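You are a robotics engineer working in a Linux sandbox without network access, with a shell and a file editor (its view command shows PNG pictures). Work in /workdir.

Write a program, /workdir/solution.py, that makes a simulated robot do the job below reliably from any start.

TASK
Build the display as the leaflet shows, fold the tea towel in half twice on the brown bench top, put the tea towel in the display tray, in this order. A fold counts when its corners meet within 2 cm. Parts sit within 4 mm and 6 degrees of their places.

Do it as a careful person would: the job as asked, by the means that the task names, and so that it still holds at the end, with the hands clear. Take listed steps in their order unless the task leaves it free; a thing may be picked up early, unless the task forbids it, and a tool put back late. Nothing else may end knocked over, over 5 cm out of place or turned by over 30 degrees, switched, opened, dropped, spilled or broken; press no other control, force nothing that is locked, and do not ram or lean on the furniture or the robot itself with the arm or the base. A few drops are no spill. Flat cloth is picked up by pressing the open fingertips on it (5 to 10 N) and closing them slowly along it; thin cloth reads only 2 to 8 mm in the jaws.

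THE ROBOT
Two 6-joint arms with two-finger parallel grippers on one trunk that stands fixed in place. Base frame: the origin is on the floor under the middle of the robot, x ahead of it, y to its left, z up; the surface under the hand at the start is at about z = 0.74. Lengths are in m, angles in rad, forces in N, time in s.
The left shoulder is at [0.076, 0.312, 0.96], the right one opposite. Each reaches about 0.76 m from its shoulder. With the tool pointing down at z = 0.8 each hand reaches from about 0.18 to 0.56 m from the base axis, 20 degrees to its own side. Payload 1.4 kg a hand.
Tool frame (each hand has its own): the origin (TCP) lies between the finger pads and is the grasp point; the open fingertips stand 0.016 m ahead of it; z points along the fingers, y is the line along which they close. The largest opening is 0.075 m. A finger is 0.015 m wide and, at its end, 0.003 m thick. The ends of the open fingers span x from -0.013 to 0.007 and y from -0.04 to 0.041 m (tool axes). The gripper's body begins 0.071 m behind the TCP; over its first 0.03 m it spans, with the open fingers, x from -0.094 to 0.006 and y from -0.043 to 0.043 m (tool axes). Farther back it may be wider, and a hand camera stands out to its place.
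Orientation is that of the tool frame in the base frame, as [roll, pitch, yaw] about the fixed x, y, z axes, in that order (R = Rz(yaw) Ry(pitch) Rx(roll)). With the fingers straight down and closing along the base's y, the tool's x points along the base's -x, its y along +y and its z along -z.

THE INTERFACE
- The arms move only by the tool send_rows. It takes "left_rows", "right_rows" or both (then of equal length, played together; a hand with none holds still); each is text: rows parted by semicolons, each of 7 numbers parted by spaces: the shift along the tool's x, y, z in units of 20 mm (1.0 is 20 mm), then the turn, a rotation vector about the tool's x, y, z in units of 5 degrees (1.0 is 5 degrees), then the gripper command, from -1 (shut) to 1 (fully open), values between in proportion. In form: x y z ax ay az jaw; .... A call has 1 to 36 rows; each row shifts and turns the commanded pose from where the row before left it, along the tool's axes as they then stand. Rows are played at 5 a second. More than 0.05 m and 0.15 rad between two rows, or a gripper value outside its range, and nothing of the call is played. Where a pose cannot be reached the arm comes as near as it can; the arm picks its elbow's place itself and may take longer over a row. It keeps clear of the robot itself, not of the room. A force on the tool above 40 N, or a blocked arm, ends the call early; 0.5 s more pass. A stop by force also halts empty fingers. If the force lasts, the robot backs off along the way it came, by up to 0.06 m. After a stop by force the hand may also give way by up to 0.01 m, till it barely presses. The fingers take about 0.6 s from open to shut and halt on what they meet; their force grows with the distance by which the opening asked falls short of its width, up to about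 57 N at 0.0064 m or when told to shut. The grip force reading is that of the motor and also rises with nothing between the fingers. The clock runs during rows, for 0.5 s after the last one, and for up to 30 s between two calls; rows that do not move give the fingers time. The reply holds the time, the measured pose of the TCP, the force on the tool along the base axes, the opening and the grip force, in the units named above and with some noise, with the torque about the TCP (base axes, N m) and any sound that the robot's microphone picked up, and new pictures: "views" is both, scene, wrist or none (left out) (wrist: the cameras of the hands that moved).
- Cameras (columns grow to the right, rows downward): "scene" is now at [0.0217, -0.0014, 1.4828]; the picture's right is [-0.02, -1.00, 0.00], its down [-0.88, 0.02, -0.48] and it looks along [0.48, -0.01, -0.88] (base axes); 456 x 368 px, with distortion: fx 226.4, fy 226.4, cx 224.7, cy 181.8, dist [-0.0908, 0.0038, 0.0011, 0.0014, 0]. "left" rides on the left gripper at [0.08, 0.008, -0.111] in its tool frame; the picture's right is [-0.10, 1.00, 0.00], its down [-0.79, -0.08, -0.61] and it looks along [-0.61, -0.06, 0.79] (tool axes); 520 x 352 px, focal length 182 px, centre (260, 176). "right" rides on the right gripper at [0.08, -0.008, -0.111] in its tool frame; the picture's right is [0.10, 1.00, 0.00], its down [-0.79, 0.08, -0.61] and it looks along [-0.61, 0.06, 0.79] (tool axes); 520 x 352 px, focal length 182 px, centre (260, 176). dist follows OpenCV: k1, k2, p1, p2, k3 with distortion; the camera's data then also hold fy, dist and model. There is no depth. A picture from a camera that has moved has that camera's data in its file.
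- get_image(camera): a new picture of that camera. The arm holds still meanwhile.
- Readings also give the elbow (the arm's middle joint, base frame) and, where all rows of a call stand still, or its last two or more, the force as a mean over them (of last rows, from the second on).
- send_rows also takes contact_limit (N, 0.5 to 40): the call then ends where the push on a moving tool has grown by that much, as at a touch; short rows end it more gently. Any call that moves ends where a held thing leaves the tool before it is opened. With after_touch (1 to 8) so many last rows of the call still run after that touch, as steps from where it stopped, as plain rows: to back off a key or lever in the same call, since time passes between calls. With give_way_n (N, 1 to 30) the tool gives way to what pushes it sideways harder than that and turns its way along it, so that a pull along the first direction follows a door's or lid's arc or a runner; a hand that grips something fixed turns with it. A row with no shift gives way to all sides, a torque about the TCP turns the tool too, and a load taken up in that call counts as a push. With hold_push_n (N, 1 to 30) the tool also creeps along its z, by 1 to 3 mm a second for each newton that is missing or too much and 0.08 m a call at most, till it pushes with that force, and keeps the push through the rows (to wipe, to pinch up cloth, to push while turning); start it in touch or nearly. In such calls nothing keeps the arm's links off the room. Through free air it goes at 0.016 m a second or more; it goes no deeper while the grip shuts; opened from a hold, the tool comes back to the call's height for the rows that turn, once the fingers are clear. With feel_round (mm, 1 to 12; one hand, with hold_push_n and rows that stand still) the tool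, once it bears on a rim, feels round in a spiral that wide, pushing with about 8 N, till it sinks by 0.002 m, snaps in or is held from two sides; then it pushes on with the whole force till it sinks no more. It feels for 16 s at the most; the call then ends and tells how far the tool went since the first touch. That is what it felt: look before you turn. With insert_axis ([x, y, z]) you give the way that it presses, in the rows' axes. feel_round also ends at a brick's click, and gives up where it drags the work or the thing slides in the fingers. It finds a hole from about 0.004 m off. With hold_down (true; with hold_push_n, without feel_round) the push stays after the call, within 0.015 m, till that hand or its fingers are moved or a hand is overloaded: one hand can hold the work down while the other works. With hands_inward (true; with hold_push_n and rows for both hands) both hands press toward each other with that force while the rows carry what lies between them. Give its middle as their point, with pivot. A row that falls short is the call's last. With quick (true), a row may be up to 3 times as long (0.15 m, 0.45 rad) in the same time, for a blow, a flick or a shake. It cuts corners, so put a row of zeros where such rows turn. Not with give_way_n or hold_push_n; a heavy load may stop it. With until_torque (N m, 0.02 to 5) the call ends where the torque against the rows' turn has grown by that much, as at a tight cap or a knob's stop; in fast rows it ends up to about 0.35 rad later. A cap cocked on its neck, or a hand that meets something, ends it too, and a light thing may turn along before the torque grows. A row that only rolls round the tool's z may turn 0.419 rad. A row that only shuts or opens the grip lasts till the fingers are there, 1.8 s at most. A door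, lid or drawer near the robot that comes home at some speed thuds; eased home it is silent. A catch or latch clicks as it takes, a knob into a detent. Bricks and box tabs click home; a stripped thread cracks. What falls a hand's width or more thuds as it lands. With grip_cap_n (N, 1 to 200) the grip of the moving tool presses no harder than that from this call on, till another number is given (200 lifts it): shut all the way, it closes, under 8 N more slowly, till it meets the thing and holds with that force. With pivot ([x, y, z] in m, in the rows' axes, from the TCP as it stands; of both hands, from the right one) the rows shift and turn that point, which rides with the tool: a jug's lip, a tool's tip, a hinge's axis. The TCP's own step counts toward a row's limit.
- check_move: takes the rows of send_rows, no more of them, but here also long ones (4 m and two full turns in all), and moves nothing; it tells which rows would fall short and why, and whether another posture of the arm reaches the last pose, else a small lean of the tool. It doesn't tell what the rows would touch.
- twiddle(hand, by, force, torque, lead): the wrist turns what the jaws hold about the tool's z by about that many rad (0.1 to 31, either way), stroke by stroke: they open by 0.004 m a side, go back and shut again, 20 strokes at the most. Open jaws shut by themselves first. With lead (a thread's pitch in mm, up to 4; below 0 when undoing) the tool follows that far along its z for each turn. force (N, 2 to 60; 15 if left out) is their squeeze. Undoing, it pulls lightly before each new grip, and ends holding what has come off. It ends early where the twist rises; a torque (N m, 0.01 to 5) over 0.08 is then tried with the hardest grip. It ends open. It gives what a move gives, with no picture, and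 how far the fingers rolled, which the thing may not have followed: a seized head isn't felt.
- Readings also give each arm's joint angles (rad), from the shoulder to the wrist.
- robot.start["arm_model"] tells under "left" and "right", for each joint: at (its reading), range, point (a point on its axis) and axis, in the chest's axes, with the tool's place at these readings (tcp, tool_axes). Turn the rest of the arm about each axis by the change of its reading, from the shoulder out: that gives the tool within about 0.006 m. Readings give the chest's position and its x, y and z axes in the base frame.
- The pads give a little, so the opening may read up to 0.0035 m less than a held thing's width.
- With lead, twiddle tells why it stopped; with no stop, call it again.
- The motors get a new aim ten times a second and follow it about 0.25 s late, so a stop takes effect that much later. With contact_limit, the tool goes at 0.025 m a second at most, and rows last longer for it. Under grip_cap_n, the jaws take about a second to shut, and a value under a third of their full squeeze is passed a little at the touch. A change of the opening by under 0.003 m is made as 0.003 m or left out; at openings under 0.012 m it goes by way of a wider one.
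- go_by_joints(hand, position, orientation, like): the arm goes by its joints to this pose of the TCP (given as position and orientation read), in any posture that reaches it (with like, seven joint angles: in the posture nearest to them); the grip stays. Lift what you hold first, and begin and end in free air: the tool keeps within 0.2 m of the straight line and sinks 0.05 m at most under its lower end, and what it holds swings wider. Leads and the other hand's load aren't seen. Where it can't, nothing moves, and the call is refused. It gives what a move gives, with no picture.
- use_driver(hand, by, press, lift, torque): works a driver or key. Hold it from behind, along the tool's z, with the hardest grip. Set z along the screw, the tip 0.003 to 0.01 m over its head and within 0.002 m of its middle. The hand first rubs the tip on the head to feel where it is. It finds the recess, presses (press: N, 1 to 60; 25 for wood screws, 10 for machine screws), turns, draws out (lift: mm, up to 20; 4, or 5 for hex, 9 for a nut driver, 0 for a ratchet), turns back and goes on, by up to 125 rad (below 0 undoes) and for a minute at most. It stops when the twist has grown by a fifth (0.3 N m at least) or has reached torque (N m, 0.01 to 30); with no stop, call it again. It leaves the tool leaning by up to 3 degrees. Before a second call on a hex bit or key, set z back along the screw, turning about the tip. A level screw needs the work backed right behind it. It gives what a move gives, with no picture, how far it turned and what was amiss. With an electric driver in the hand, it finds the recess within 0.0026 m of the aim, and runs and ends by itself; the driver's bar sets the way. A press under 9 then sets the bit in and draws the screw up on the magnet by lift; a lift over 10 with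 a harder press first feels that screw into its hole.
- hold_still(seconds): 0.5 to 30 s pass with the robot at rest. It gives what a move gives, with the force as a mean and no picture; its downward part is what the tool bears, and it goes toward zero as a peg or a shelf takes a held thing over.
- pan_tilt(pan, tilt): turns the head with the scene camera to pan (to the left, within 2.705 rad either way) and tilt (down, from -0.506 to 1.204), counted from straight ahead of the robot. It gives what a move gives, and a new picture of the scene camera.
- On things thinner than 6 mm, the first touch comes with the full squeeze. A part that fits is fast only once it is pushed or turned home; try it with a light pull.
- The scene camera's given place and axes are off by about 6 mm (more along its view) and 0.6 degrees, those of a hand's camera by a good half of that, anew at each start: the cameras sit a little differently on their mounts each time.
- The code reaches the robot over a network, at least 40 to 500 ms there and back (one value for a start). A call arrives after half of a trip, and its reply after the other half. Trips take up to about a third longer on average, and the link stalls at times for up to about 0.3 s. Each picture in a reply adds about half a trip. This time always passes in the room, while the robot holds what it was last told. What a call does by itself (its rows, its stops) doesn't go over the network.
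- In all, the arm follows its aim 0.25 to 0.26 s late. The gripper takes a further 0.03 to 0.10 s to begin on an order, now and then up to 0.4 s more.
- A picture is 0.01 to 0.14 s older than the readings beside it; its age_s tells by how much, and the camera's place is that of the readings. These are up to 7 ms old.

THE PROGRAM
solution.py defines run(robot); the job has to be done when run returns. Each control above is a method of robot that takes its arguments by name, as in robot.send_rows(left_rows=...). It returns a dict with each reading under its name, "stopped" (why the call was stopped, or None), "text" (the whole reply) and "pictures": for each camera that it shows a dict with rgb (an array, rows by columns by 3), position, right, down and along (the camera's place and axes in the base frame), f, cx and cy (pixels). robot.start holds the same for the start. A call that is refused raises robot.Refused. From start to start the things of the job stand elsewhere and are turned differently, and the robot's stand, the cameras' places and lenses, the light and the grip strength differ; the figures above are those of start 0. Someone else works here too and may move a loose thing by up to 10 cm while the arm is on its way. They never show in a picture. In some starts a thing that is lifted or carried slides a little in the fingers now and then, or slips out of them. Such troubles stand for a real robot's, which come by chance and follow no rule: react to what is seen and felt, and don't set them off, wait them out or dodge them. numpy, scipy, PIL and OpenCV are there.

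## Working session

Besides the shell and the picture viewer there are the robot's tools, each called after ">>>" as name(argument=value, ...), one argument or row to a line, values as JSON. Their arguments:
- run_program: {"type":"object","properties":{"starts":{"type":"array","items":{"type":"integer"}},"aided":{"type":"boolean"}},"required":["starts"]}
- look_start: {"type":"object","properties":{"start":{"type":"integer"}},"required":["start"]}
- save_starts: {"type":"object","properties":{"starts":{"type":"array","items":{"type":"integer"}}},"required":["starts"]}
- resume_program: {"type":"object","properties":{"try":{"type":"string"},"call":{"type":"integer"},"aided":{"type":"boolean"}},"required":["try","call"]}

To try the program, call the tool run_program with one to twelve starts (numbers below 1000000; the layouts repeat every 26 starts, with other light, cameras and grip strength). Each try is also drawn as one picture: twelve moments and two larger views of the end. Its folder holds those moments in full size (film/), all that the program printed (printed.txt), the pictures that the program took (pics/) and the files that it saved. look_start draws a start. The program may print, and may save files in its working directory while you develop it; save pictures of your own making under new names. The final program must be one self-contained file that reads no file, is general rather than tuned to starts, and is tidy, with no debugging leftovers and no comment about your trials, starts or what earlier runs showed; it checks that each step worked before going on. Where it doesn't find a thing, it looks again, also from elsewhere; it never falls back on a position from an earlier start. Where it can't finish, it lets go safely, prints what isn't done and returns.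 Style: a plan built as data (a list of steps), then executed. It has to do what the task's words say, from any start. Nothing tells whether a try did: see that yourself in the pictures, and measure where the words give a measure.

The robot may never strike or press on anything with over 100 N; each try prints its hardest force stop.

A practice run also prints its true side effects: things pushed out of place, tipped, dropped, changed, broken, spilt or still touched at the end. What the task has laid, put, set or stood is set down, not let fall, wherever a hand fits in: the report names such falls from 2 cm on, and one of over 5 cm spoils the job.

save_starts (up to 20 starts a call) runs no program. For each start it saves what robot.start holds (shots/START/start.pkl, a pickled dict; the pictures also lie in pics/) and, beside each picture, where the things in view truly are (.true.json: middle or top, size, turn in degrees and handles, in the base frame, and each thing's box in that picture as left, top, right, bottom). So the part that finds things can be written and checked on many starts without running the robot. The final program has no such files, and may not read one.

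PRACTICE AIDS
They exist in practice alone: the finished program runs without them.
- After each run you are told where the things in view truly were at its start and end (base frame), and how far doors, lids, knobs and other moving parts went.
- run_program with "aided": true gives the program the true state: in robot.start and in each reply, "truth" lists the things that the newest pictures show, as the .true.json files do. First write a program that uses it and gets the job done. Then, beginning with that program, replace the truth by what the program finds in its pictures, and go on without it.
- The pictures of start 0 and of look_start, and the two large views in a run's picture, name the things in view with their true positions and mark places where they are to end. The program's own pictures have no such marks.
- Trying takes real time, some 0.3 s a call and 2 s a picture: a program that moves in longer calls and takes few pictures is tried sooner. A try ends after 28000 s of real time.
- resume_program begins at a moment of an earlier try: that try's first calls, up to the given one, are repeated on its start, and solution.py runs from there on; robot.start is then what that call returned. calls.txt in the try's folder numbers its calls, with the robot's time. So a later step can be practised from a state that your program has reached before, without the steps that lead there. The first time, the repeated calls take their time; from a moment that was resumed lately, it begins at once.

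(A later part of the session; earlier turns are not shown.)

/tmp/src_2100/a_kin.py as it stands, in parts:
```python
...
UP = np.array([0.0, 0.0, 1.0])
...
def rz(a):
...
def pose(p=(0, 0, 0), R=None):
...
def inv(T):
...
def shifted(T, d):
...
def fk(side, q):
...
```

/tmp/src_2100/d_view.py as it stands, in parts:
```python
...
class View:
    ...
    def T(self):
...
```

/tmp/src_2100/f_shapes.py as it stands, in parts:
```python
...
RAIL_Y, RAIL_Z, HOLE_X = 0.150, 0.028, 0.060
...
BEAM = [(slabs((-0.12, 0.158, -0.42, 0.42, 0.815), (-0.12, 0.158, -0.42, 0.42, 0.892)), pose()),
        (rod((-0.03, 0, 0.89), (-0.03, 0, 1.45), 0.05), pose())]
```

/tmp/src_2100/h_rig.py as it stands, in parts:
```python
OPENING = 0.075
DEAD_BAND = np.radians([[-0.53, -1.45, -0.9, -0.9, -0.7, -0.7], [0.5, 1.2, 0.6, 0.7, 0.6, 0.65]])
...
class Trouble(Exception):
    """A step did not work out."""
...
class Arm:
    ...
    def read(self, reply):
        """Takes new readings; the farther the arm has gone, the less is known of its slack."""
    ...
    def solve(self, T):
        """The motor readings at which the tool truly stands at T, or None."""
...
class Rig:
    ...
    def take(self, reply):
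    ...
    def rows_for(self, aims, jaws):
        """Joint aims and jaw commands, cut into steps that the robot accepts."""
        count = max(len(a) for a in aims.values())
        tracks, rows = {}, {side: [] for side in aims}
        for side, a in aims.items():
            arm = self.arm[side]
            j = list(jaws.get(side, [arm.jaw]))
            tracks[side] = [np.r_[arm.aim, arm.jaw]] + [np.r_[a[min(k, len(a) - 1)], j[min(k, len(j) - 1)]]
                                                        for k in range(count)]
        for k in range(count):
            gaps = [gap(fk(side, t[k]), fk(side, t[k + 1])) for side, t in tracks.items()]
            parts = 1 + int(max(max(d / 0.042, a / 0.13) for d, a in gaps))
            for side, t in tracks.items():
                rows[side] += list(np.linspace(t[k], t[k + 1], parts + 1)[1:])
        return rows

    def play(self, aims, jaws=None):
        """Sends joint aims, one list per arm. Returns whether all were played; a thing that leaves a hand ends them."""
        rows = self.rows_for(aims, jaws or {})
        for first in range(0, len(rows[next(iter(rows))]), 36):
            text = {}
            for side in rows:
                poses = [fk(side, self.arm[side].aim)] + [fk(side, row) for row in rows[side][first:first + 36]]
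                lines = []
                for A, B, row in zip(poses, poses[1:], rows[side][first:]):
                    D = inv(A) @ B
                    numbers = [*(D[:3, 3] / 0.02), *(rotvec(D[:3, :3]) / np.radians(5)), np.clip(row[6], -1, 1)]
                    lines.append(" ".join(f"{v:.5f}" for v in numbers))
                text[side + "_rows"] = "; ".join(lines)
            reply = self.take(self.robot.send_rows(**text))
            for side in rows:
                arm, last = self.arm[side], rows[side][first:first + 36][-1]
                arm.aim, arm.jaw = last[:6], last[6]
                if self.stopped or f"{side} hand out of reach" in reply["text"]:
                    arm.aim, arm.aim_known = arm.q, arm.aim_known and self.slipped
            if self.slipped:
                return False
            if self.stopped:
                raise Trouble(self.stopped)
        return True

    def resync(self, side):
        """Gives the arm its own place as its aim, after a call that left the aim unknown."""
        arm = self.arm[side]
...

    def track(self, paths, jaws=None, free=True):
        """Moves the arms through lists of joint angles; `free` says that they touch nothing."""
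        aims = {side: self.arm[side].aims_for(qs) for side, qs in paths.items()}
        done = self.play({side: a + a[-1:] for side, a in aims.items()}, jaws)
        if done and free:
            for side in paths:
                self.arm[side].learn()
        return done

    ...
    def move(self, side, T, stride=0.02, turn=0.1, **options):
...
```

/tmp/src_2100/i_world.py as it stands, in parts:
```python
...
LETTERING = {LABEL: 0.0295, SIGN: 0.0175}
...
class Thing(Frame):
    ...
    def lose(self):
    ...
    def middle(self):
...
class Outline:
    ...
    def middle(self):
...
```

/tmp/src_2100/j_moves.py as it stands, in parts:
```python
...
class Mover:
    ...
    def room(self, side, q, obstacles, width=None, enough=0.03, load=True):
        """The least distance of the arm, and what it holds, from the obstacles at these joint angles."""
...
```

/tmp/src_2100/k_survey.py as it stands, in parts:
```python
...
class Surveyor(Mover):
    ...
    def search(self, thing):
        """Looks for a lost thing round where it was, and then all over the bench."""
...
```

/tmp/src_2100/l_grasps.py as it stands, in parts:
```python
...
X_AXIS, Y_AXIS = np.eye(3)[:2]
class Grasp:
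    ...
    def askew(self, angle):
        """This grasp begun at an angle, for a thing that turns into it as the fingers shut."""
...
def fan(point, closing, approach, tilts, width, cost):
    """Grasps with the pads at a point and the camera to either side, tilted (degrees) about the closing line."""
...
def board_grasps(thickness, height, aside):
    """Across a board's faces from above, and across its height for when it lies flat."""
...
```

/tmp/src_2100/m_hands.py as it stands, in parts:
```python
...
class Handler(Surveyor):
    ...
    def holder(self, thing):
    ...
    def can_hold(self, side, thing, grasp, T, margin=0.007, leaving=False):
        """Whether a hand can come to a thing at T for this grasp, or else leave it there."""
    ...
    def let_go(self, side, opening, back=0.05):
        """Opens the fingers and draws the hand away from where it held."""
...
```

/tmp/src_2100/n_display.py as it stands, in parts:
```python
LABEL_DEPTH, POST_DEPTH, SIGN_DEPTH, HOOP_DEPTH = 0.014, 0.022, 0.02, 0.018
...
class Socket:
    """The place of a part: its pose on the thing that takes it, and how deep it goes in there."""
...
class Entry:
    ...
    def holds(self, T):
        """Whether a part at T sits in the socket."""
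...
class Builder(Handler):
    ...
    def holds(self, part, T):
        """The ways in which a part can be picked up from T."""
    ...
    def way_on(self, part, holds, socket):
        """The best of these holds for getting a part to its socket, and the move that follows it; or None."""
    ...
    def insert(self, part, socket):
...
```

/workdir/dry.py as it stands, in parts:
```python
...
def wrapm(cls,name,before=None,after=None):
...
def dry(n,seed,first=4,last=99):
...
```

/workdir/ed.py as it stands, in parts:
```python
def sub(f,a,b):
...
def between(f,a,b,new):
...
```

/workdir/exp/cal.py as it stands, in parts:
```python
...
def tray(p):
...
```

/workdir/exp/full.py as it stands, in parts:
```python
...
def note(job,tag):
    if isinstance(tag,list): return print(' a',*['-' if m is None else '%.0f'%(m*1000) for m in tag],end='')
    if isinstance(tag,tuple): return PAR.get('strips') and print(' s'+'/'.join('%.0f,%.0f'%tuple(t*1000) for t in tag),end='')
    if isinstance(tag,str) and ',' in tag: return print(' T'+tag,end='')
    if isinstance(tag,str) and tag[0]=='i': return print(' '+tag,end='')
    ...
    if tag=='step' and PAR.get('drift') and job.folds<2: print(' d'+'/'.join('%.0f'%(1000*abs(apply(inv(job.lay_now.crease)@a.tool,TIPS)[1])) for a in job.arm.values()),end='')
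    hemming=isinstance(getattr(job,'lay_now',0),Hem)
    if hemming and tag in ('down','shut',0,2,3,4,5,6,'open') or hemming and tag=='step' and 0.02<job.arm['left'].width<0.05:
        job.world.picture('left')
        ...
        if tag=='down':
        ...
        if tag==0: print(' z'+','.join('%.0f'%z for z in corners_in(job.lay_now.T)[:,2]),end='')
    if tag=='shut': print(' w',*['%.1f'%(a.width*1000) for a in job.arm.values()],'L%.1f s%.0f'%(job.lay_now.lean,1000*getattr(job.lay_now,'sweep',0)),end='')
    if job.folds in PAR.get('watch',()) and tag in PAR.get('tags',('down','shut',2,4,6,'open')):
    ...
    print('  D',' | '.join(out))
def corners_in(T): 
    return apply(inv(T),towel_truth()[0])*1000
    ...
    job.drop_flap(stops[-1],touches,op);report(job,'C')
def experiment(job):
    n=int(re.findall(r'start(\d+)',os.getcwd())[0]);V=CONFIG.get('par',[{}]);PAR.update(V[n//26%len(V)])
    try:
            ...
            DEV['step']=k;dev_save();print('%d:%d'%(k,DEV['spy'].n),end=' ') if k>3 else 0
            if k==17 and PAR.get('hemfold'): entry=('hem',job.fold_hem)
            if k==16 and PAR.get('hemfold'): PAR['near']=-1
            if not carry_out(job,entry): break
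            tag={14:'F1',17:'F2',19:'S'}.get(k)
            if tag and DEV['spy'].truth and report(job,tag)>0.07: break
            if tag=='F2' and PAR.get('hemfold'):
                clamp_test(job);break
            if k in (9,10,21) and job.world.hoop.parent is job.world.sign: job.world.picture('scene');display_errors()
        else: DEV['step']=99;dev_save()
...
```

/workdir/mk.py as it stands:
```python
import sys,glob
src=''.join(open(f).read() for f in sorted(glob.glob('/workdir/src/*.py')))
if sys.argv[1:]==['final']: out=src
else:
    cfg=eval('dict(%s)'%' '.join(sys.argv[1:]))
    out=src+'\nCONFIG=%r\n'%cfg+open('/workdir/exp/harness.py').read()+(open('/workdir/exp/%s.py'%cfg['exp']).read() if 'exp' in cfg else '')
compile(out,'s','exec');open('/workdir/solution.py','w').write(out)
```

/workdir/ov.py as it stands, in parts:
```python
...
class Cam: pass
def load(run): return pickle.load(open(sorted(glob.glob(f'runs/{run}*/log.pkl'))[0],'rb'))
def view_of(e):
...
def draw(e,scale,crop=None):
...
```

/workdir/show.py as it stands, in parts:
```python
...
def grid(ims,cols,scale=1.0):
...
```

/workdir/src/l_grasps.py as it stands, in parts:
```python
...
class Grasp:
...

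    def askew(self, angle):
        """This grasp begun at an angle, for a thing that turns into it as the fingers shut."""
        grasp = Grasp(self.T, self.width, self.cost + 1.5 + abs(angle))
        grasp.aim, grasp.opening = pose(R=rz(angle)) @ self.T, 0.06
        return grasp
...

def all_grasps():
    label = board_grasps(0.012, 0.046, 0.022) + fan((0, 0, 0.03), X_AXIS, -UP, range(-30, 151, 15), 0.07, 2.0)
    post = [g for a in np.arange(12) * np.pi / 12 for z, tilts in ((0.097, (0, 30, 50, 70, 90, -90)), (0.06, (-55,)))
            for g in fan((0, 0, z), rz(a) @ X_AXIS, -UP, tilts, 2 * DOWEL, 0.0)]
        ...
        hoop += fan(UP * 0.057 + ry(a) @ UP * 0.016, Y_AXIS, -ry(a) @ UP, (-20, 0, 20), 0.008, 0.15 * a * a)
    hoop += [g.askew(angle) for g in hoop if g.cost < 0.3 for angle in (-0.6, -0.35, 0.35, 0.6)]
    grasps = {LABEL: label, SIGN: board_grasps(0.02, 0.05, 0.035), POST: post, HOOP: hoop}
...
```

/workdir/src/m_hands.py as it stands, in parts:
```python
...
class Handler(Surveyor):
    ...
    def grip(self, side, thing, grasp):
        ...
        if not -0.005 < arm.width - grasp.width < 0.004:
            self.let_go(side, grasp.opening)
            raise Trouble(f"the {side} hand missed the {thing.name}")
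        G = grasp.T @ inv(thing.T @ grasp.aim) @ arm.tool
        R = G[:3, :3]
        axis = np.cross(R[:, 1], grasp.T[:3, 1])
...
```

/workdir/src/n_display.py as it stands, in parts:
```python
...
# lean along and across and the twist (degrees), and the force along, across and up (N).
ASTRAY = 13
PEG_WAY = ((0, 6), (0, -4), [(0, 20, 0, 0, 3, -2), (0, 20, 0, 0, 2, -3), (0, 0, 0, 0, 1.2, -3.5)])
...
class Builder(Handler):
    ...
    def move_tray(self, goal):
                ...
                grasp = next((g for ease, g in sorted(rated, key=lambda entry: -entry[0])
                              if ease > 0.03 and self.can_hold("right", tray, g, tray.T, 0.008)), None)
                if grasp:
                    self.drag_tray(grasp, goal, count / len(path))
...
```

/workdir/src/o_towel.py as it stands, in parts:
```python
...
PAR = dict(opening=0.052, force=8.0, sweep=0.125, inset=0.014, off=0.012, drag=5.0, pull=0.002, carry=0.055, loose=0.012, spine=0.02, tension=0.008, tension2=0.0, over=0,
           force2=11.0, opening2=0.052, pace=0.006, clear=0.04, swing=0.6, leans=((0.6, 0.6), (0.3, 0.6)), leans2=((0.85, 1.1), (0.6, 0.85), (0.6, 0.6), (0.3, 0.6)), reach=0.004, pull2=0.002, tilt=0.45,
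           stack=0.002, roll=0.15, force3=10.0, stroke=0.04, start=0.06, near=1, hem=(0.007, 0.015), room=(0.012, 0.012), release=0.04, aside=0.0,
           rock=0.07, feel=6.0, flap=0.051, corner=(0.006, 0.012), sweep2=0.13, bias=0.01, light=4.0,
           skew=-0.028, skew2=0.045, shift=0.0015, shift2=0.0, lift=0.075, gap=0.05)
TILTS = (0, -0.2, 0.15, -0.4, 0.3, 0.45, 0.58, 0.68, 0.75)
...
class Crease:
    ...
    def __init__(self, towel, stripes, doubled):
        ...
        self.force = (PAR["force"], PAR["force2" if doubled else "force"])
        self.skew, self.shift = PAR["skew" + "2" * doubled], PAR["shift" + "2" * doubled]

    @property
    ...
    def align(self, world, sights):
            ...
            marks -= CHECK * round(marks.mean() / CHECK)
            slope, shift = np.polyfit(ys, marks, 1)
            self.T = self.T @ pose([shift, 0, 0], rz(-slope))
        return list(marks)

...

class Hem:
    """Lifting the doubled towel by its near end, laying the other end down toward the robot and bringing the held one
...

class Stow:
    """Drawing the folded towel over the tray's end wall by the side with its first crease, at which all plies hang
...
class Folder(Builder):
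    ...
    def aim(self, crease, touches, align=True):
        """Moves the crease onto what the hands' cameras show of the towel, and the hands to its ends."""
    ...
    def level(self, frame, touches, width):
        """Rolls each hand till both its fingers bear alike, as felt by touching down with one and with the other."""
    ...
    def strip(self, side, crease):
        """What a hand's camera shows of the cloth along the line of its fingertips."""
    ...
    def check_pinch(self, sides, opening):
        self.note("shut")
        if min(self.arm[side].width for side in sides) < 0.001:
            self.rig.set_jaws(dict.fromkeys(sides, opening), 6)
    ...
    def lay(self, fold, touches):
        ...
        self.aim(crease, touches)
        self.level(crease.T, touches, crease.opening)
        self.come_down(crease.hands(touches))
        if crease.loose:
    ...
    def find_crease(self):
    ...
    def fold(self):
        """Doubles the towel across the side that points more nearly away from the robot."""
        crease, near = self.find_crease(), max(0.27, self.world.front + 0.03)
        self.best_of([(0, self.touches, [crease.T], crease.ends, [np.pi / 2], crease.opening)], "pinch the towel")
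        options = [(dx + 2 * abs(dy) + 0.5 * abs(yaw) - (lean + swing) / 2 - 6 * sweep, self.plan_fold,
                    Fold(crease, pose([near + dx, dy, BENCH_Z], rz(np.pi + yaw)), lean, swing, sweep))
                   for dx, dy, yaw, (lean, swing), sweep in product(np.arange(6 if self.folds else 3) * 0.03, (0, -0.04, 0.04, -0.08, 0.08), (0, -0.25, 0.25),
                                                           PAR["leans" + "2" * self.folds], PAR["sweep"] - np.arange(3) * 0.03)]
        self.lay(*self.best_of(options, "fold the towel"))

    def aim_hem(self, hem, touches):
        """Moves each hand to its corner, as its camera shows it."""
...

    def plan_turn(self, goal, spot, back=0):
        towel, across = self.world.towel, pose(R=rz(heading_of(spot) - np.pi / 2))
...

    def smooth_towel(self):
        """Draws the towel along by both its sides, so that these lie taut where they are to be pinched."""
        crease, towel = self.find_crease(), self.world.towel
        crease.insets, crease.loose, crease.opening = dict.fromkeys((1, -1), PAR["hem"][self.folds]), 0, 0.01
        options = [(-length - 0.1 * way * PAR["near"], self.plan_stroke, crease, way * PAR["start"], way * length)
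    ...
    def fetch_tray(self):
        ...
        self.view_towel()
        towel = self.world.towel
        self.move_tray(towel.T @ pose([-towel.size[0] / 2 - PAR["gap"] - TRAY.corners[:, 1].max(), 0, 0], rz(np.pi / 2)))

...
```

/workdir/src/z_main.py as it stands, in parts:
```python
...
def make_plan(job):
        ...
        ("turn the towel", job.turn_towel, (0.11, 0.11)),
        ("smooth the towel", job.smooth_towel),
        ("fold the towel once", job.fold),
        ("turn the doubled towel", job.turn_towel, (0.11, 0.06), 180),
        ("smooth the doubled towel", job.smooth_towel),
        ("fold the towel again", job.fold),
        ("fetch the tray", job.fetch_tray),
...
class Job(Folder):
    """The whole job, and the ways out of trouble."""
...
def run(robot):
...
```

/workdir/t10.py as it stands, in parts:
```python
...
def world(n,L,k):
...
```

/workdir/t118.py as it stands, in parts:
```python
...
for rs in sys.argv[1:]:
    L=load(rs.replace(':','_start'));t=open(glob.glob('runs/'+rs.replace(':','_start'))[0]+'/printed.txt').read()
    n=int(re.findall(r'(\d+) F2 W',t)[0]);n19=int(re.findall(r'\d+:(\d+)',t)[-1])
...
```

```bash
cd /workdir; cp -r src /tmp/src_2230; cat ed.py; python3 - <<'E'
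from ed import *
sub('n_display','ASTRAY = 13','ASTRAY = 24')
sub('n_display','''                              if ease > 0.03 and self.can_hold("right", tray, g, tray.T, 0.008)), None)''',
'''                              if ease > 0.03 and self.can_hold("right", tray, g, tray.T, 0.008)
                              and all(self.room("right", arm.solve(T @ g.T), BEAM) > 0.025 for T in poses)), None)''')
sub('m_hands','''            self.let_go(side, grasp.opening)
            raise''','''            self.let_go(side, grasp.opening)
            if thing.shape in LETTERING and not self.holder(thing):
                thing.lose()
            raise''')
sub('l_grasps','''    def askew(self, angle):''','''    def askew(self, angle, opening):''')
sub('l_grasps','@ self.T, 0.06','@ self.T, opening')
sub('l_grasps','g.askew(angle) for g in hoop','g.askew(angle, 0.06) for g in hoop')
sub('l_grasps','''    label = board_grasps(0.012, 0.046, 0.022) + fan((0, 0, 0.03), X_AXIS, -UP, range(-30, 151, 15), 0.07, 2.0)
''','''    label = board_grasps(0.012, 0.046, 0.022) + fan((0, 0, 0.03), X_AXIS, -UP, range(-30, 151, 15), 0.07, 3.5)
    label += [g.askew(angle, OPENING) for g in fan((0, 0, 0.026), Y_AXIS, -UP, (30, 45, 60, 75), 0.012, 0.0)
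              for angle in (-1.0, -0.7, -0.4, 0.4, 0.7, 1.0)]
''')
sub('h_rig','''            if self.stopped:
                raise Trouble(self.stopped)
        return True
''','''            if self.stopped:
                raise Trouble(self.stopped)
            if "hand out of reach" in reply["text"]:
                break
        return True
''')
between('h_rig','''        arm = self.arm[side]
        q, M = arm.q, fk(side, arm.q)''','''    def track(''','''        arm = self.arm[side]
        for ahead in (0, 0.03, 0.03):
            self.move(side, shifted(arm.tool, np.array([ahead, 0, 0.02])), free=False)
            q, M = arm.q, fk(side, arm.q)
            angles = Rotation.from_matrix(M[:3, :3]).as_euler("xyz")
            with suppress(self.robot.Refused):
                self.take(self.robot.go_by_joints(hand=side, position=M[:3, 3].tolist(), orientation=angles.tolist(),
                                                  like=np.insert(q, 2, 0.0).tolist()))
                arm.aim, arm.aim_known, arm.band = q, True, DEAD_BAND.copy()
                return
        raise Trouble(f"the {side} arm is stuck")

''')
E
grep -n "def resync" -A16 src/h_rig.py; grep -n "resync" src/*.py
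cat > t119.py <<'E'
from dry import *
import dry as D
for n in map(int,sys.argv[1:]):
    job=D.dry(n,1,4,4);w=job.world;part=w.label;socket=Socket(w.tray,(0,RAIL_Y,RAIL_Z),LABEL_DEPTH)
    for job.care in (1.0,0.5,0.15):
        way=job.way_on(part,job.holds(part,part.T),socket)
        if way: break
    g=way and way[1]
    print('   ',n,part.middle.round(2),way and (job.care,way[0],g.width,round(g.cost,2),round(float(np.arctan2(*(g.aim@inv(g.T))[[1,0],0])),1),int(np.degrees(np.arccos(-g.T[2,2]))),way[2][0].__name__))
E
(python3 t119.py 0 1 2 3 4 5 6 7 8 9 10 11 12 > /tmp/a1 & python3 t119.py 13 14 15 16 17 18 19 20 21 22 23 24 25 > /tmp/a2; wait); cat /tmp/a1 /tmp/a2 | grep -E "^    |FAIL"
```

```text
def sub(f,a,b):
    f='/workdir/src/'+f+'.py' if '/' not in f else f
    s=open(f).read();assert s.count(a)==1,(f,a,s.count(a));open(f,'w').write(s.replace(a,b))
def between(f,a,b,new):
    f='/workdir/src/'+f+'.py' if '/' not in f else f
    s=open(f).read();i=s.index(a);j=s.index(b,i+1) if b else len(s);open(f,'w').write(s[:i]+new+s[j:])
184:    def resync(self, side):
185-        """Gives the arm its own place as its aim, after a call that left the aim unknown."""
186-        arm = self.arm[side]
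187-        for ahead in (0, 0.03, 0.03):
188-            self.move(side, shifted(arm.tool, np.array([ahead, 0, 0.02])), free=False)
189-            q, M = arm.q, fk(side, arm.q)
190-            angles = Rotation.from_matrix(M[:3, :3]).as_euler("xyz")
191-            with suppress(self.robot.Refused):
192-                self.take(self.robot.go_by_joints(hand=side, position=M[:3, 3].tolist(), orientation=angles.tolist(),
193-                                                  like=np.insert(q, 2, 0.0).tolist()))
194-                arm.aim, arm.aim_known, arm.band = q, True, DEAD_BAND.copy()
195-                return
196-        raise Trouble(f"the {side} arm is stuck")
197-
198-    def track(self, paths, jaws=None, free=True):
199-        """Moves the arms through lists of joint angles; `free` says that they touch nothing."""
200-        aims = {side: self.arm[side].aims_for(qs) for side, qs in paths.items()}
src/h_rig.py:184:    def resync(self, side):
src/j_moves.py:117:                self.rig.resync(side)
    0 [0.32 0.4  0.76] (1.0, 'left', 0.012, np.float64(0.0), 0.0, 0, 'g')
    1 [0.38 0.36 0.76] (1.0, 'left', 0.012, np.float64(0.0), 0.0, 0, 'g')
    2 [0.66 0.18 0.76] (1.0, 'left', 0.012, np.float64(0.16), 0.0, 45, 'g')
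    3 [0.44 0.31 0.76] (1.0, 'left', 0.012, np.float64(0.0), 0.0, 0, 'g')
    4 [0.3  0.29 0.76] (1.0, 'left', 0.012, np.float64(0.0), 0.0, 0, 'g')
    5 [0.31 0.22 0.76] (1.0, 'left', 0.012, np.float64(0.0), 0.0, 0, 'g')
    6 [0.62 0.25 0.76] (1.0, 'left', 0.012, np.float64(0.1), 0.0, 29, 'g')
    7 [0.71 0.38 0.76] (0.5, 'left', 0.012, np.float64(2.5), 0.7, 59, 'g')
    8 [0.29 0.33 0.76] (1.0, 'left', 0.012, np.float64(0.0), 0.0, 0, 'g')
    9 [0.48 0.3  0.76] (1.0, 'left', 0.012, np.float64(0.0), 0.0, 0, 'g')
    10 [0.3  0.57 0.76] (1.0, 'left', 0.012, np.float64(0.0), 0.0, 0, 'g')
    11 [0.33 0.54 0.76] (1.0, 'left', 0.012, np.float64(0.0), 0.0, 0, 'g')
    12 [0.27 0.39 0.76] (1.0, 'left', 0.012, np.float64(0.0), 0.0, 0, 'g')
    13 [0.28 0.47 0.76] (1.0, 'left', 0.012, np.float64(0.0), 0.0, 0, 'g')
    14 [0.65 0.37 0.76] (1.0, 'left', 0.012, np.float64(2.06), 0.4, 45, 'g')
    15 [0.37 0.46 0.76] (1.0, 'left', 0.012, np.float64(0.0), 0.0, 0, 'g')
    16 [0.4  0.37 0.76] (1.0, 'left', 0.012, np.float64(0.01), 0.0, 14, 'g')
    17 [0.33 0.5  0.76] (1.0, 'left', 0.012, np.float64(0.0), 0.0, 0, 'g')
    18 [0.38 0.33 0.76] (1.0, 'left', 0.012, np.float64(0.0), 0.0, 0, 'g')
    19 [0.3  0.38 0.76] (1.0, 'left', 0.012, np.float64(0.0), 0.0, 0, 'g')
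    20 [0.3  0.44 0.76] (1.0, 'left', 0.012, np.float64(0.0), 0.0, 0, 'g')
    21 [0.34 0.27 0.76] (1.0, 'left', 0.012, np.float64(0.0), 0.0, 0, 'g')
    22 [0.3  0.36 0.76] (1.0, 'left', 0.012, np.float64(0.0), 0.0, 0, 'g')
    23 [0.47 0.23 0.76] (1.0, 'left', 0.012, np.float64(0.0), 0.0, 0, 'g')
    24 [0.36 0.39 0.76] (1.0, 'left', 0.012, np.float64(0.0), 0.0, 0, 'g')
    25 [0.48 0.44 0.76] (1.0, 'left', 0.012, np.float64(0.0), 0.0, 0, 'g')
```

```bash
cd /workdir; python3 - <<'E'
from ed import *
between('o_towel','class Hem:','class Stow:','')
between('o_towel','    def aim_hem(','    def plan_turn(','')
sub('o_towel','''           rock=0.07, feel=6.0, flap=0.051, corner=(0.006, 0.012), sweep2=0.13, bias=0.01, light=4.0,
           skew=-0.028''','''           rock=0.07, feel=6.0, level=(0, 1),
           skew=-0.016''')
sub('o_towel','''        self.level(crease.T, touches, crease.opening)
''','''        if PAR["level"][self.folds]:
            self.level(crease.T, touches, crease.opening)
''')
sub('o_towel','room=(0.012, 0.012), release=0.04','room=(0.004, 0.008), release=0.05')
f='/workdir/exp/full.py'
between(f,'    hemming=','    if tag==\'shut\'','')
between(f,'def corners_in','def experiment','')
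between(f,"            if k==17 and PAR.get('hemfold')","            if not carry_out","")
between(f,"            if tag=='F2' and PAR.get('hemfold')","            if k in (9,10,21)","")
E
python3 - <<'E'
from ov import *
os.environ['RAW']='1'
ims=[]
L=load('058_start168')
for e in L:
    if 60<e['n']<104 and e['cam']=='scene' or 146<e['n']<152 and e['cam']=='scene': ims.append(draw(e,1.6,(90,90,370,290)))
cv2.imwrite('v/a.png',grid(ims,4,1))
E
```

```text
(no output)
```

View /workdir/v/a.png

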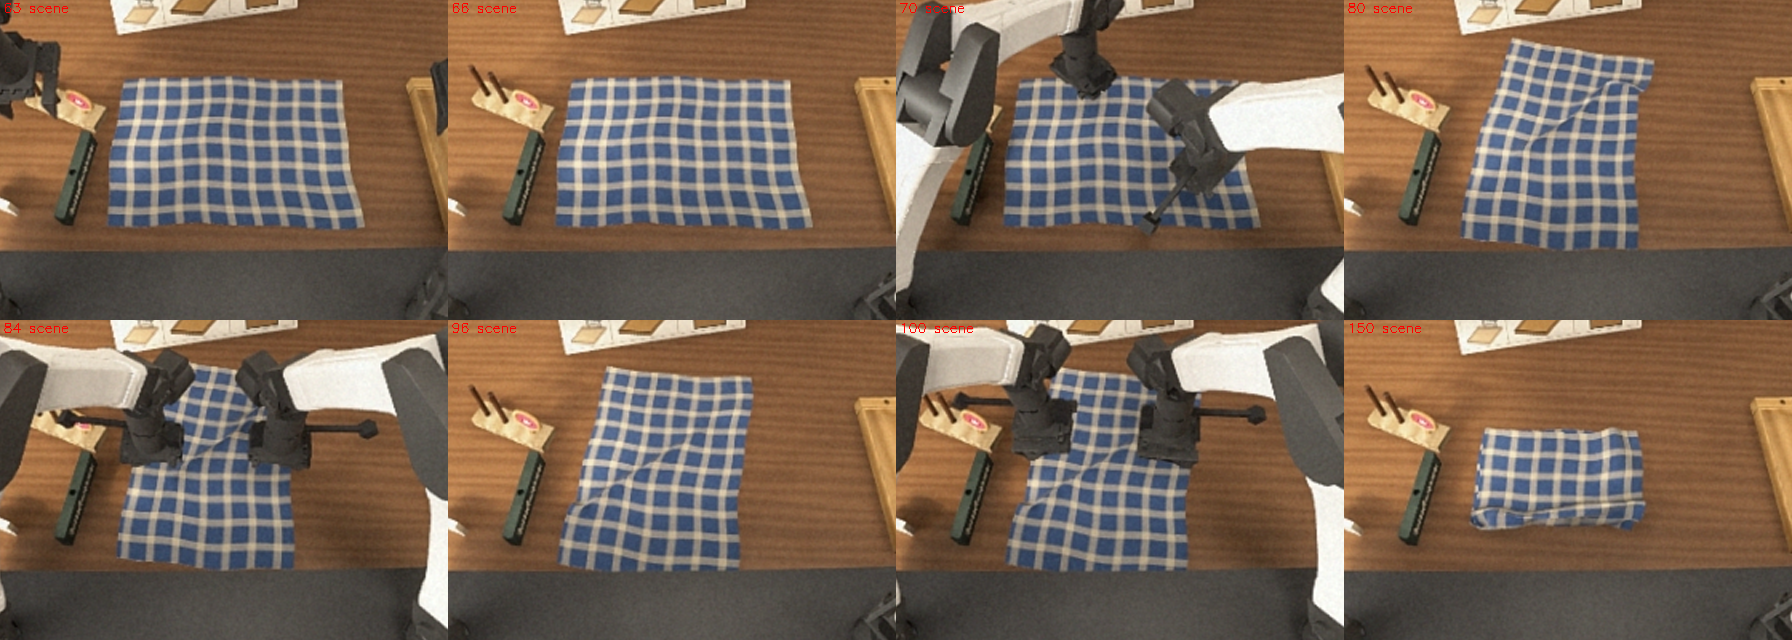

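```bash
cd /workdir; python3 - <<'E'
from ov import *
import re
for d in sorted(glob.glob('runs/05[78]_*')):
    t=open(d+'/printed.txt').read();L=pickle.load(open(d+'/log.pkl','rb'));o=[]
    for k in (13,14,16,17):
        m=re.search(r'(?<![\d/.\-])(?:\d+,-?\d\d)?%d:(\d+) +a ((?:-?\d+ |- ){5})'%k,t) or re.search(r'%d:(\d+) +a ((?:-?\d+ |- ){5})'%k,t)
        if not m: continue
        e=[e for e in L if e['cam']=='scene' and e['n']>int(m[1])][0];C=e['towel'];s=[np.linalg.norm(C[i]-C[i-1])*1000 for i in (1,2)]
        o.append('%3d %3d [%s]'%(max(s),min(s),m[2].strip()))
    print(d[5:].replace('_start',':'),' | '.join(o))
E
grep -n "class Outline" -A32 src/i_world.py; grep -n "def view_towel" -A22 src/o_towel.py; grep -n "def find_towel" -A75 src/i_world.py
```

```text
057:156 567 467 [-4 2 5 4 -1] | 568 467 [0 4 4 1 -5] | 408 335 [-0 2 7 10 10] | 409 335 [-2 0 5 9 9]
057:159 568 466 [-12 -4 1 3 1] | 569 466 [-16 -4 4 9 10] | 407 333 [-1 2 7 11 11] | 407 333 [-2 2 7 10 11]
057:161 564 466 [-13 -7 -12 -16 -25] | 566 466 [-9 -3 -0 1 -1] | 410 337 [0 4 8 11 11] | 410 337 [-1 3 7 11 12]
057:166 565 465 [-5 1 3 2 -2] | 566 465 [-9 -2 3 4 2] | 401 329 [-4 2 7 11 11] | 402 329 [-2 2 6 9 10]
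057:168 564 464 [-5 -1 -4 -7 -11] | 565 464 [-11 -4 -0 2 1] | 404 332 [-2 2 6 9 9] | 405 332 [-3 1 6 9 11]
057:175 564 465 [-7 -1 2 1 -6] | 566 465 [-5 -0 3 1 -4] | 407 333 [-4 0 6 9 10] | 408 333 [-3 1 6 10 11]
057:183 569 466 [-1 3 4 2 -3] | 570 466 [-6 -0 2 -0 -5] | 409 335 [1 3 8 11 11] | 410 335 [-4 -0 4 7 6]
057:186 564 465 [-3 2 4 2 -3] | 566 465 [-9 -1 2 0 -5] | 403 330 [1 3 6 8 7] | 405 331 [1 3 7 9 7]
057:189 566 465 [-5 0 2 1 -4] | 568 465 [-14 -7 -4 -5 -9] | 405 331 [-1 2 7 10 9] | 406 331 [-4 0 6 9 10]
057:196 564 464 [-5 0 3 2 -3] | 566 464 [-10 -4 0 -1 -6] | 406 332 [-2 1 6 10 9] | 407 333 [-3 1 6 9 8]
057:202 565 464 [-6 -0 3 2 -3] | 567 464 [-10 -2 2 1 -2] | 407 333 [-2 2 7 11 11] | 407 332 [-4 0 5 8 9]
057:207 566 465 [-6 0 3 3 -1] | 566 465 [-12 -4 0 0 -3]
058:156 568 468 [-5 1 5 5 1] | 568 468 [-8 -1 5 6 4] | 407 330 [12 10 8 5 -0] | 407 330 [11 9 8 6 2]
058:159 
058:161 567 465 [-8 -1 3 3 -1] | 566 465 [-9 -2 3 5 3] | 407 331 [12 8 8 6 1] | 408 331 [11 8 8 6 2]
058:166 565 465 [-7 -0 3 3 -0] | 566 465 [-8 -2 2 3 0] | 402 330 [2 5 7 7 4] | 402 330 [3 4 6 6 4]
058:168 561 464 [-11 -8 -18 -24 -33] | 563 464 [-2 -1 -10 -11 -15] | 392 330 [2 3 4 4 1] | 392 330 [0 2 5 6 4]
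058:175 565 465 [-7 -0 4 3 -3] | 566 465 [-5 0 4 3 -3] | 408 330 [9 9 8 5 0] | 408 330 [8 9 8 6 2]
058:183 569 466 [-6 1 5 5 2] | 568 466 [-2 2 4 3 -1] | 402 328 [11 9 8 6 1]
058:186 564 464 [-4 1 3 2 -2] | 565 464 [-6 0 4 3 -0] | 403 331 [7 6 7 5 1]
058:189 566 465 [-5 0 3 1 -4] | 566 465 [-8 -1 3 3 -0] | 402 328 [8 7 7 5 -1]
058:196 564 464 [-6 -0 3 3 -1] | 565 464 [-10 -3 3 4 2] | 402 327 [10 8 7 4 -1]
058:202 563 464 [-9 -2 3 3 1] | 564 464 [-9 -2 4 5 4] | 401 328 [6 6 7 5 1]
058:207 566 464 [-2 3 5 4 -0] | 567 464 [-11 -3 3 3 1] | 403 328 [9 8 9 8 4]
62:class Outline:
63-    """The towel as it lies: a rectangle on the bench, and the points at which its sides were last seen."""
64-
65-    def __init__(self, T, size):
66-        self.T, self.size, self.seen = T, np.array(size, float), [np.zeros((0, 3))] * 4
67-
68-    @property
69-    def middle(self):
70-        return self.T[:3, 3]
71-
72-    @property
73-    def corners(self):
74-        return apply(self.T, lattice((-0.5, 0.5), (-0.5, 0.5), (0, 0), (2, 2, 1)) * np.r_[self.size, 0])
75-
76-    def complete(self, size, front):
77-        """Places a side that is hidden or hangs over the bench's edge by the opposite side and the towel's known size."""
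78-        for k, out in enumerate(FACING):
79-            hanging = apply(self.T, out * size[k % 2] / 2)[0] < front + 0.02
80-            if (hanging or len(self.seen[k]) < 0.6 * len(self.seen[k - 2])) and self.T[0, :3] @ out < -0.7:
81-                self.T = self.T @ pose(out * (size - self.size)[k % 2] / 2)
82-                self.size[k % 2] = size[k % 2]
83-
84-    def fit(self, seen):
85-        """Moves the sides onto points that were seen on them; a side without any follows the opposite one."""
86-        side = np.concatenate([np.full(len(points), k) for k, points in enumerate(seen)])
87-        P, n = apply(inv(self.T), np.vstack(seen)), FACING[side]
88-        A, b = np.c_[np.eye(4)[side], np.cross(P, n)[:, 2]], (P * n).sum(1) - np.tile(self.size / 2, 2)[side]
89-        habit = np.array([[1, 0, 1, 0, 0], [0, 1, 0, 1, 0]])
90-        prior, weights = habit.T @ habit * 0.3 + np.eye(5) * 1e-4, np.ones(len(b))
91-        for width in (0.01, 0.005, 0.003, 0.003):
92-            d = np.linalg.solve(A.T @ (A * weights[:, None]) + prior, A.T @ (b * weights))
93-            weights = 1 / (1 + ((A @ d - b) / width) ** 2)
94-        self.T = self.T @ pose(R=rz(-d[4])) @ pose([*(d[:2] - d[2:4]) / 2, 0])
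133:    def view_towel(self):
134-        for side in SIDE:
135-            self.park(side)
136-        view = self.world.picture("scene")
137-        if not self.world.find_towel(view):
138-            raise Trouble("the towel is not to be seen")
139-        if not self.folds:
140-            self.world.read_stripes(view)
141-        return view
142-
143-    def hand_clear(self, side, T, width):
144-        """Whether a hand that works on the towel keeps off the other things."""
145-        tall = self.others(self.world.tray) + BEAM
146-        return (self.fits(side, T, tall, 0.012, 0, width=width)
147-                and self.fits(side, T, self.world.tray.solids + BENCH, 0.003, 0, width=width / 3))
148-
149-    def touches(self, frames, ends, headings, width, hand=np.matmul):
150-        """How both hands best follow these frames: their poses there. `ends` gives, for each end of y, how far out
151-        the fingertips go and the best tilt; `width` is the jaws' at the start and at the end."""
152-        way, choices, widths = np.sign(frames[0][1, 1] + frames[-1][1, 1]), [], [width] * 3 + [width / 3] * len(frames)
153-        for side, s in SIDE.items():
154-            arm, rated, (out, best) = self.arm[side], [], ends[-s * way]
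155-            for G, tilt in [(touch_pose(-s * way * out, s * way * heading, tilt), tilt) for heading in headings for tilt in TILTS
261:    def find_towel(self, view):
262-        """Finds the towel's rough outline as the largest patch with its blue in it, near where it is expected."""
263-        P, uv, shown = self.cloth_map(view, 0.004)
264-        blue = (sample(view.tint("blue"), uv) > 0.6) & shown
265-        pale = ndimage.binary_opening((sample(view.tones(), uv)[..., 0] > 0.33) & shown)
266-        labels, count = ndimage.label(pale & ndimage.binary_dilation(blue, iterations=4))
267-        away = np.linalg.norm(P[blue] - (self.towel.middle if self.towel else (0.42, 0, BENCH_Z)), axis=1)
268-        votes = np.bincount(labels[blue], np.exp(-(away / 0.35) ** 2), count + 2)[1:]
269-        if votes.max() < 200:
270-            return False
271-        middle, size, turn = cv2.minAreaRect(P[labels == 1 + votes.argmax()][:, :2].astype(np.float32))
272-        quarters = round((turn - (np.degrees(heading_of(self.towel.T[:3, 0])) if self.towel else 90)) / 90)
273-        before = self.towel
274-        self.towel = Outline(pose([*middle, BENCH_Z], rz(np.radians(turn - 90 * quarters))), size[::1 - 2 * (quarters % 2)])
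275-        self.trace_towel(view)
276-        self.front = self.bench_front(view) or self.front or self.towel.corners[:, 0].min() - 0.025
277-        if before:
278-            self.towel.complete(before.size, self.front)
279-        return True
280-
281-    def towel_moved(self, view):
282-        """Whether the picture shows bare bench where the towel is believed to be."""
283-        local = lattice((-0.5, 0.5), (-0.5, 0.5), (0, 0), (50, 50, 1)) * np.r_[self.towel.size, 0]
284-        inside, P = (self.towel.size / 2 - np.abs(local[:, :2])).min(1), apply(self.towel.T, local)
285-        uv = view.project(P)
286-        shown = view.shows(uv) & ~hidden(view.T[:3, 3], P, self.screens(view)) & (P[:, 0] > self.front + 0.01)
287-        cloth = sample(view.tones(), uv)[..., 0] > 0.3
288-        return bool(((inside > 0.015) & ~cloth & shown).sum() > 0.04 * shown.sum())
289-
290-    def bench_front(self, view):
291-        """Where the bench begins, judged by its far edge before the pale wall; None if that is unseen."""
292-        P = lattice((0.7, 1.3), (-0.45, 0.45), (BENCH_Z, BENCH_Z), (200, 31, 1)).reshape(31, -1, 3)
293-        uv = view.project(P)
294-        shown = view.shows(uv)
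295-        shown[shown] = ~hidden(view.T[:3, 3], P[shown], self.screens(view))
296-        wood = np.clip((0.22 - sample(view.tones(), uv)[..., 0]) / 0.15, -1, 1) * shown
297-        ends = [row[k, 0] for row, tone, k in zip(P, wood, np.cumsum(wood, 1).argmax(1))
298-                if 20 < k < 180 and tone[k - 20:k].mean() > 0.6 and tone[k:k + 20].mean() < -0.5]
299-        return np.percentile(ends, 65) - BENCH_DEPTH if len(ends) > 4 else None
300-
301-    def read_stripes(self, view):
302-        """Notes to which side of the flat towel's middle the stripe lies, along the axis that runs across the picture."""
303-        axis = np.abs(self.towel.T[1, :2]).argmax()
304-        self.stripes[axis] = np.sign(self.stripe(view, self.towel.T @ pose(R=rz(axis * np.pi / 2)), 0.12, 0.1) or 1)
305-
306-    def stripe(self, view, T, length=CHECK, width=0.02):
307-        """How far along x the towel's nearest light stripe lies from the origin of a frame on it; None if unseen."""
308-        local = lattice((-length, length), (-width, width), (0.004, 0.004), (90, 15, 1))
309-        P = apply(T, local)
310-        uv = view.project(P)
311-        shown = view.shows(uv) & ~hidden(view.T[:3, 3], P, self.screens(view))
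312-        angles = local[shown, :1] * 2 * np.pi / CHECK * (1, 2, 3)
313-        terms = np.c_[np.cos(angles), np.sin(angles), np.ones(len(angles))]
314-        fit = np.linalg.lstsq(terms, -sample(view.tones(), uv)[shown, 0], rcond=None)[0]
315-        if shown.mean() < 0.3 or np.hypot(fit[0], fit[3]) < 0.06:
316-            return None
317-        return np.arctan2(fit[3], fit[0]) * CHECK / (2 * np.pi)
318-
319-    def cloth_strip(self, view, T):
320-        """The cloth's tones along a frame's x axis, every half millimetre; NaN where they are hidden."""
321-        P = apply(T, lattice((-0.1, 0.1), (-0.008, 0.016), (0, 0), (401, 9, 1))).reshape(9, -1, 3)
322-        uv = view.project(P)
323-        shown = view.shows(uv)
324-        shown[shown] = ~hidden(view.T[:3, 3], P[shown], self.screens(view))
325-        return np.where(shown, sample(view.tones(), uv)[..., 0], np.nan)
326-
327-    def cloth_edge(self, view, T, half, out, reach=0.03):
328-        """Points at which the cloth ends, sought across a line that runs to either side of a frame's y axis."""
329-        count = int(half / 0.0025)
330-        P = apply(T, lattice((-half, half), (out - reach, out + reach), (0, 0), (count, int(reach / 0.0005), 1)))
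331-        P = P.reshape(-1, count, 3).swapaxes(0, 1)
332-        uv = view.project(P)
333-        shown = view.shows(uv)
334-        shown[shown] = ~hidden(view.T[:3, 3], P[shown], self.screens(view))
335-        cloth = np.clip((sample(view.tones(), uv)[..., 0] - 0.3) / 0.15, -1, 1) * shown
336-        ends = np.clip(np.cumsum(cloth, 1).argmax(1), 8, P.shape[1] - 10)
```

```bash
cd /workdir; cat runs/057_start207/printed.txt runs/057_start175/printed.txt runs/056_start207/printed.txt runs/056_start189/printed.txt | cut -c1-330; cat dt2.sh; cat t30.py
```

```text
11:26 12:44 13:58  a -6 0 3 3 -1 T-60,-2414:74  a -12 -4 0 0 -3 a -16 -3 w 0.0 5.6 L0.6 s125Trouble when trying to fold the towel once: the fingers have not caught the towel
 a -15 -10 -11 -15 -22 a -13 -30 w 2.0 2.3 L0.6 s125  153 F1 W149 -116,-93 9,-89 t20 0.62
calls 154 sim 314s real 417s cpu 27s
11:26 12:45 13:59  a -7 -1 2 1 -6 T60,4014:75  a -5 -0 3 1 -4 a -4 -3 w 2.6 2.2 L0.6 s125  118 F1 W7 1,-5 -1,-5 t18 0.53
15:118 16:132  a -4 0 6 9 10 T60,4017:148  a -3 1 6 10 11 a -0 3 i12 i12 m-1 w 0.0 1.9 L0.8 s125Trouble when trying to fold the towel again: the fingers have not caught the towel
 a -6 -5 -3 -4 a 4 16 i18 i18 m-1 w 0.0 1.9 L0.8 s125Trouble when trying to fold the towel again: the fingers have not caught the towel
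 a -13 -12 -12 -16 -18 a 6 -4 i19 i21 m1 w 1.4 3.8 L0.8 s125  274 F2 W266 -88,193 53,168 4,-55 146,-80 t43 0.35 1203
calls 275 sim 524s real 756s cpu 40s
11:26 12:49 13:63 14:77  a -22 -3 s2,1/2,-2 s6,4/5,-5 s8,4/7,-8 w 1.0 3.0 L0.6 s125  120 F1 W182 -29,-47 90,157 t49 0.28
calls 121 sim 266s real 407s cpu 25s
11:26 12:61 13:75 14:89  a -14 -5 s3,-2/2,-3 s6,-5/6,-6 s8,-8/8,-8 w 2.2 2.2 L0.3 s125  132 F1 W7 0,-3 3,-5 t17 0.53
15:132 16:146  a -2 7 i10 i11 m1 s4,-3/3,-3 s7,-6/7,-9 s10,-9/10,-11 w 6.6 3.1 L0.8 s125  202 F2 W136 -64,96 9,120 14,15 87,39 t40 0.29 0123
calls 203 sim 406s real 596s cpu 33s
(OMP_NUM_THREADS=1 python3 t30.py $1 > /tmp/a.txt & OMP_NUM_THREADS=1 python3 t30.py $2 > /tmp/b.txt; wait); cat /tmp/a.txt /tmp/b.txt
from dry import *
import dry as D,os
World.find_towel=lambda w,v:True;World.towel_moved=lambda *a:False
World.stripe=lambda *a:None;Job.edge_miss=lambda *a:0.0;Job.note=lambda j,t:isinstance(t,str) and ',' in t and D.F.notes.append(t);World.cloth_edge=lambda *a:np.zeros((0,3));Job.strip=lambda *a:np.tile(np.sin(np.arange(401)/20),(9,1))
desc=lambda p:' '.join('%s%.0f'%(h[0],np.degrees(np.arcsin(np.clip(G[2,0],-1,1)))*-1) for h,G in p.items())
def lay(job,L,p):
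    g=L.goal;D.F.notes.append('%s %.0f '%(g[:2,3].round(2),np.degrees(heading_of(-g[:3,0])))+desc(p)+' L%.1f s%.0f'%(L.lean,1000*getattr(L,'sweep',0))+('' if job.care==1 else '!'))
    D.F.grip.update(left=0,right=0)
wrapm(Job,'lay',lambda j,*a:D.F.grip.update(left=.002,right=.002),lay)
wrapm(Job,'stow_towel',lambda j,*a:D.F.grip.update(right=.008),lambda j:D.F.grip.update(right=0))
wrapm(Job,'take_flap',lambda j,*a:D.F.grip.update(left=.004,right=.004));wrapm(Job,'drop_flap',lambda j,*a:D.F.grip.update(left=0,right=0))
if os.environ.get('HEM'): Job.fold=(lambda f:lambda j:j.fold_hem() if j.folds else f(j))(Job.fold)
b=Job.best_of
def best(job,o,what):
    r=b(job,o,what);D.F.last=r
    if 'tray' in what: s=r[0];D.F.notes.append('stow %s %.0f t%.1f L%.2f'%(s.goal[:2,3].round(2),np.degrees(heading_of(s.goal[:3,0])),np.arcsin(s.grip[1,2]),s.lean)+('' if job.care==1 else '!'))
    if isinstance(r[0],Hem): D.F.notes.append('hem %s->%s %s L%.1f'%(r[0].T[:2,3].round(2),r[0].goal[:2,3].round(2),desc(r[1]),r[0].lean)+('' if job.care==1 else '!'))
    if 'turn' in what:
        path,G=r[-1];oh=[100*(job.world.front-Outline(T,job.world.towel.size).corners[:,0].min()) for T in path]
        D.F.notes.append(' '.join('%s%.0f'%(h[0],np.degrees(np.arccos(-G[2,2]))) for h,G in G.items())+'%s %.0f oh%.0f/%.0f j%.0f'%(path[-1][:2,3].round(2),np.degrees(heading_of(path[-1][:3,0])),max(oh),oh[-1],1000*max(gap(a,b)[0] for a,b in zip(path,path[1:])))+('' if job.care==1 else '!'))
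    return r
Job.best_of=best
def plan(job):
    job.world.stripes=np.ones(2);w=job.world;w.tray.put(None,job.building_place(),STANDING,STANDING)
    for name,f,*a in make_plan(job):
        if name.startswith('fit'): a[0].put(a[1].host,a[1].T,SEATED,SEATED)
    return make_plan(job)[11:int(os.environ.get("LAST",19))+1]
D.make_plan=plan;PAR.update(eval("dict(%s)"%os.environ.get("P","")))
if __name__=='__main__':
  for n in map(int,sys.argv[1:]): dry(n,0,0)
```

```bash
cd /workdir; python3 - <<'E'
from ed import *
sub('o_towel','''        self.skew, self.shift = PAR["skew" + "2" * doubled], PAR["shift" + "2" * doubled]
''','''        self.skew, self.shift, self.slack = PAR["skew" + "2" * doubled], PAR["shift" + "2" * doubled], 0.0
''')
sub('o_towel','''            slope, shift = np.polyfit(ys, marks, 1)
            self.T = self.T @ pose([shift, 0, 0], rz(-slope))
''','''            slope, shift = np.polyfit(ys, marks, 1)
            self.T, self.slack = self.T @ pose([shift, 0, 0], rz(-slope)), -shift
''')
sub('o_towel','''        crease, near = self.find_crease(), max(0.27, self.world.front + 0.03)
''','''        crease, near = self.find_crease(), max(0.27, self.world.front + 0.03)
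        for _ in range(3):
            self.smooth_towel(crease)
            crease = self.find_crease()
            if crease.slack < 0.0045:
                break
''')
sub('o_towel','''    def smooth_towel(self):''','''    def smooth_towel(self, crease):''')
sub('o_towel','''        crease, towel = self.find_crease(), self.world.towel
''','''        towel = self.world.towel
''')
sub('o_towel','for side in sides) < 0.001:','for side in sides) < 0.0015:')
sub('z_main','''        ("smooth the towel", job.smooth_towel),
''','')
sub('z_main','''        ("smooth the doubled towel", job.smooth_towel),
''','')
sub('/workdir/exp/full.py',"tag={14:'F1',17:'F2',19:'S'}.get(k)","tag={13:'F1',15:'F2',17:'S'}.get(k)")
sub('/workdir/exp/full.py',"k in (9,10,21)","k in (9,10,19)")
between('/workdir/t30.py',"wrapm(Job,'take_flap'","b=Job.best_of","")
between('/workdir/t30.py',"    if isinstance(r[0],Hem)","    if 'turn' in what","")
sub('/workdir/t30.py','"LAST",19','"LAST",17')
E
cat > mkb.py <<'E'
"""mkb.py 'dict(a)' 'dict(b)' : towel variants for starts 156-181 / 182-207, build only for 260-311, all steps for others"""
import subprocess,sys
tw=dict(skip=(4,5,6,7,8,9,10,18),last=17)
par=[{}]*40
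par[6]={**tw,**eval(sys.argv[1])};par[7]={**tw,**eval(sys.argv[2])};par[10]=par[11]=dict(last=10)
subprocess.run(['python3','mk.py',"exp='full',verbose=0,acts='',par=%r"%par])
E
python3 mkb.py "dict(carry=0.064,watch=(2,),tags=('down','shut',0,1,'open'))" "dict(carry=0.072,skew2=0.07,shift2=0.0025,watch=(2,),tags=('down','shut',0,1,'open'))"; P="carry=0.072" timeout 300 sh dt2.sh "0 3" "1 7" | cut -c1-330; python3 mkb.py "dict(carry=0.064,watch=(2,),tags=('down','shut',0,1,'open'))" "dict(carry=0.072,skew2=0.07,shift2=0.0025,watch=(2,),tags=('down','shut',0,1,'open'))"
```

```text
0 | d | l0 r17[0.44 0.  ] 180 oh8/3 j4 | 60,40 [0.33 0.  ] -0 l17 r26 L0.6 s125 | l0 r26[0.43 0.  ] 180 oh0/-3 j1 | 60,40 [0.42 0.  ] -0 l26 r33 L0.8 s125 | d | stow [ 0.5  -0.38] -90 t0.2 L-0.15 4s
3 | d | l11 r0[0.34 0.01] -180 oh16/8 j11 | -60,-40 [0.27 0.  ] -0 l9 r9 L0.3 s95 | l0 r9[0.38 0.  ] 180 oh0/-3 j0 | 60,40 [0.33 0.  ] -0 l26 r9 L0.6 s95 | d | stow [ 0.41 -0.38] -90 t0.0 L-0.15 5s
1 | d | l39 r17[0.44 0.  ] -180 oh10/8 j7 | -60,-40 [0.32 0.  ] -0 l17 r17 L0.6 s125 | l0 r26[0.44 0.  ] 180 oh5/1 j0 | 60,40 [0.41 0.  ] -0 l26 r26 L0.8 s125 | d | stow [ 0.49 -0.38] -90 t0.0 L-0.15 5s
7 | d | l17 r0[ 0.42 -0.01] 180 oh12/5 j9 | 60,40 [0.27 0.  ] -0 l9 r9 L0.3 s125 | l0 r17[0.4 0. ] 180 oh4/-1 j1 | 60,40 [ 0.39 -0.04] -0 l17 r17 L0.8 s125 | d | stow [ 0.47 -0.42] -90 t0.0 L-0.15 6s
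```

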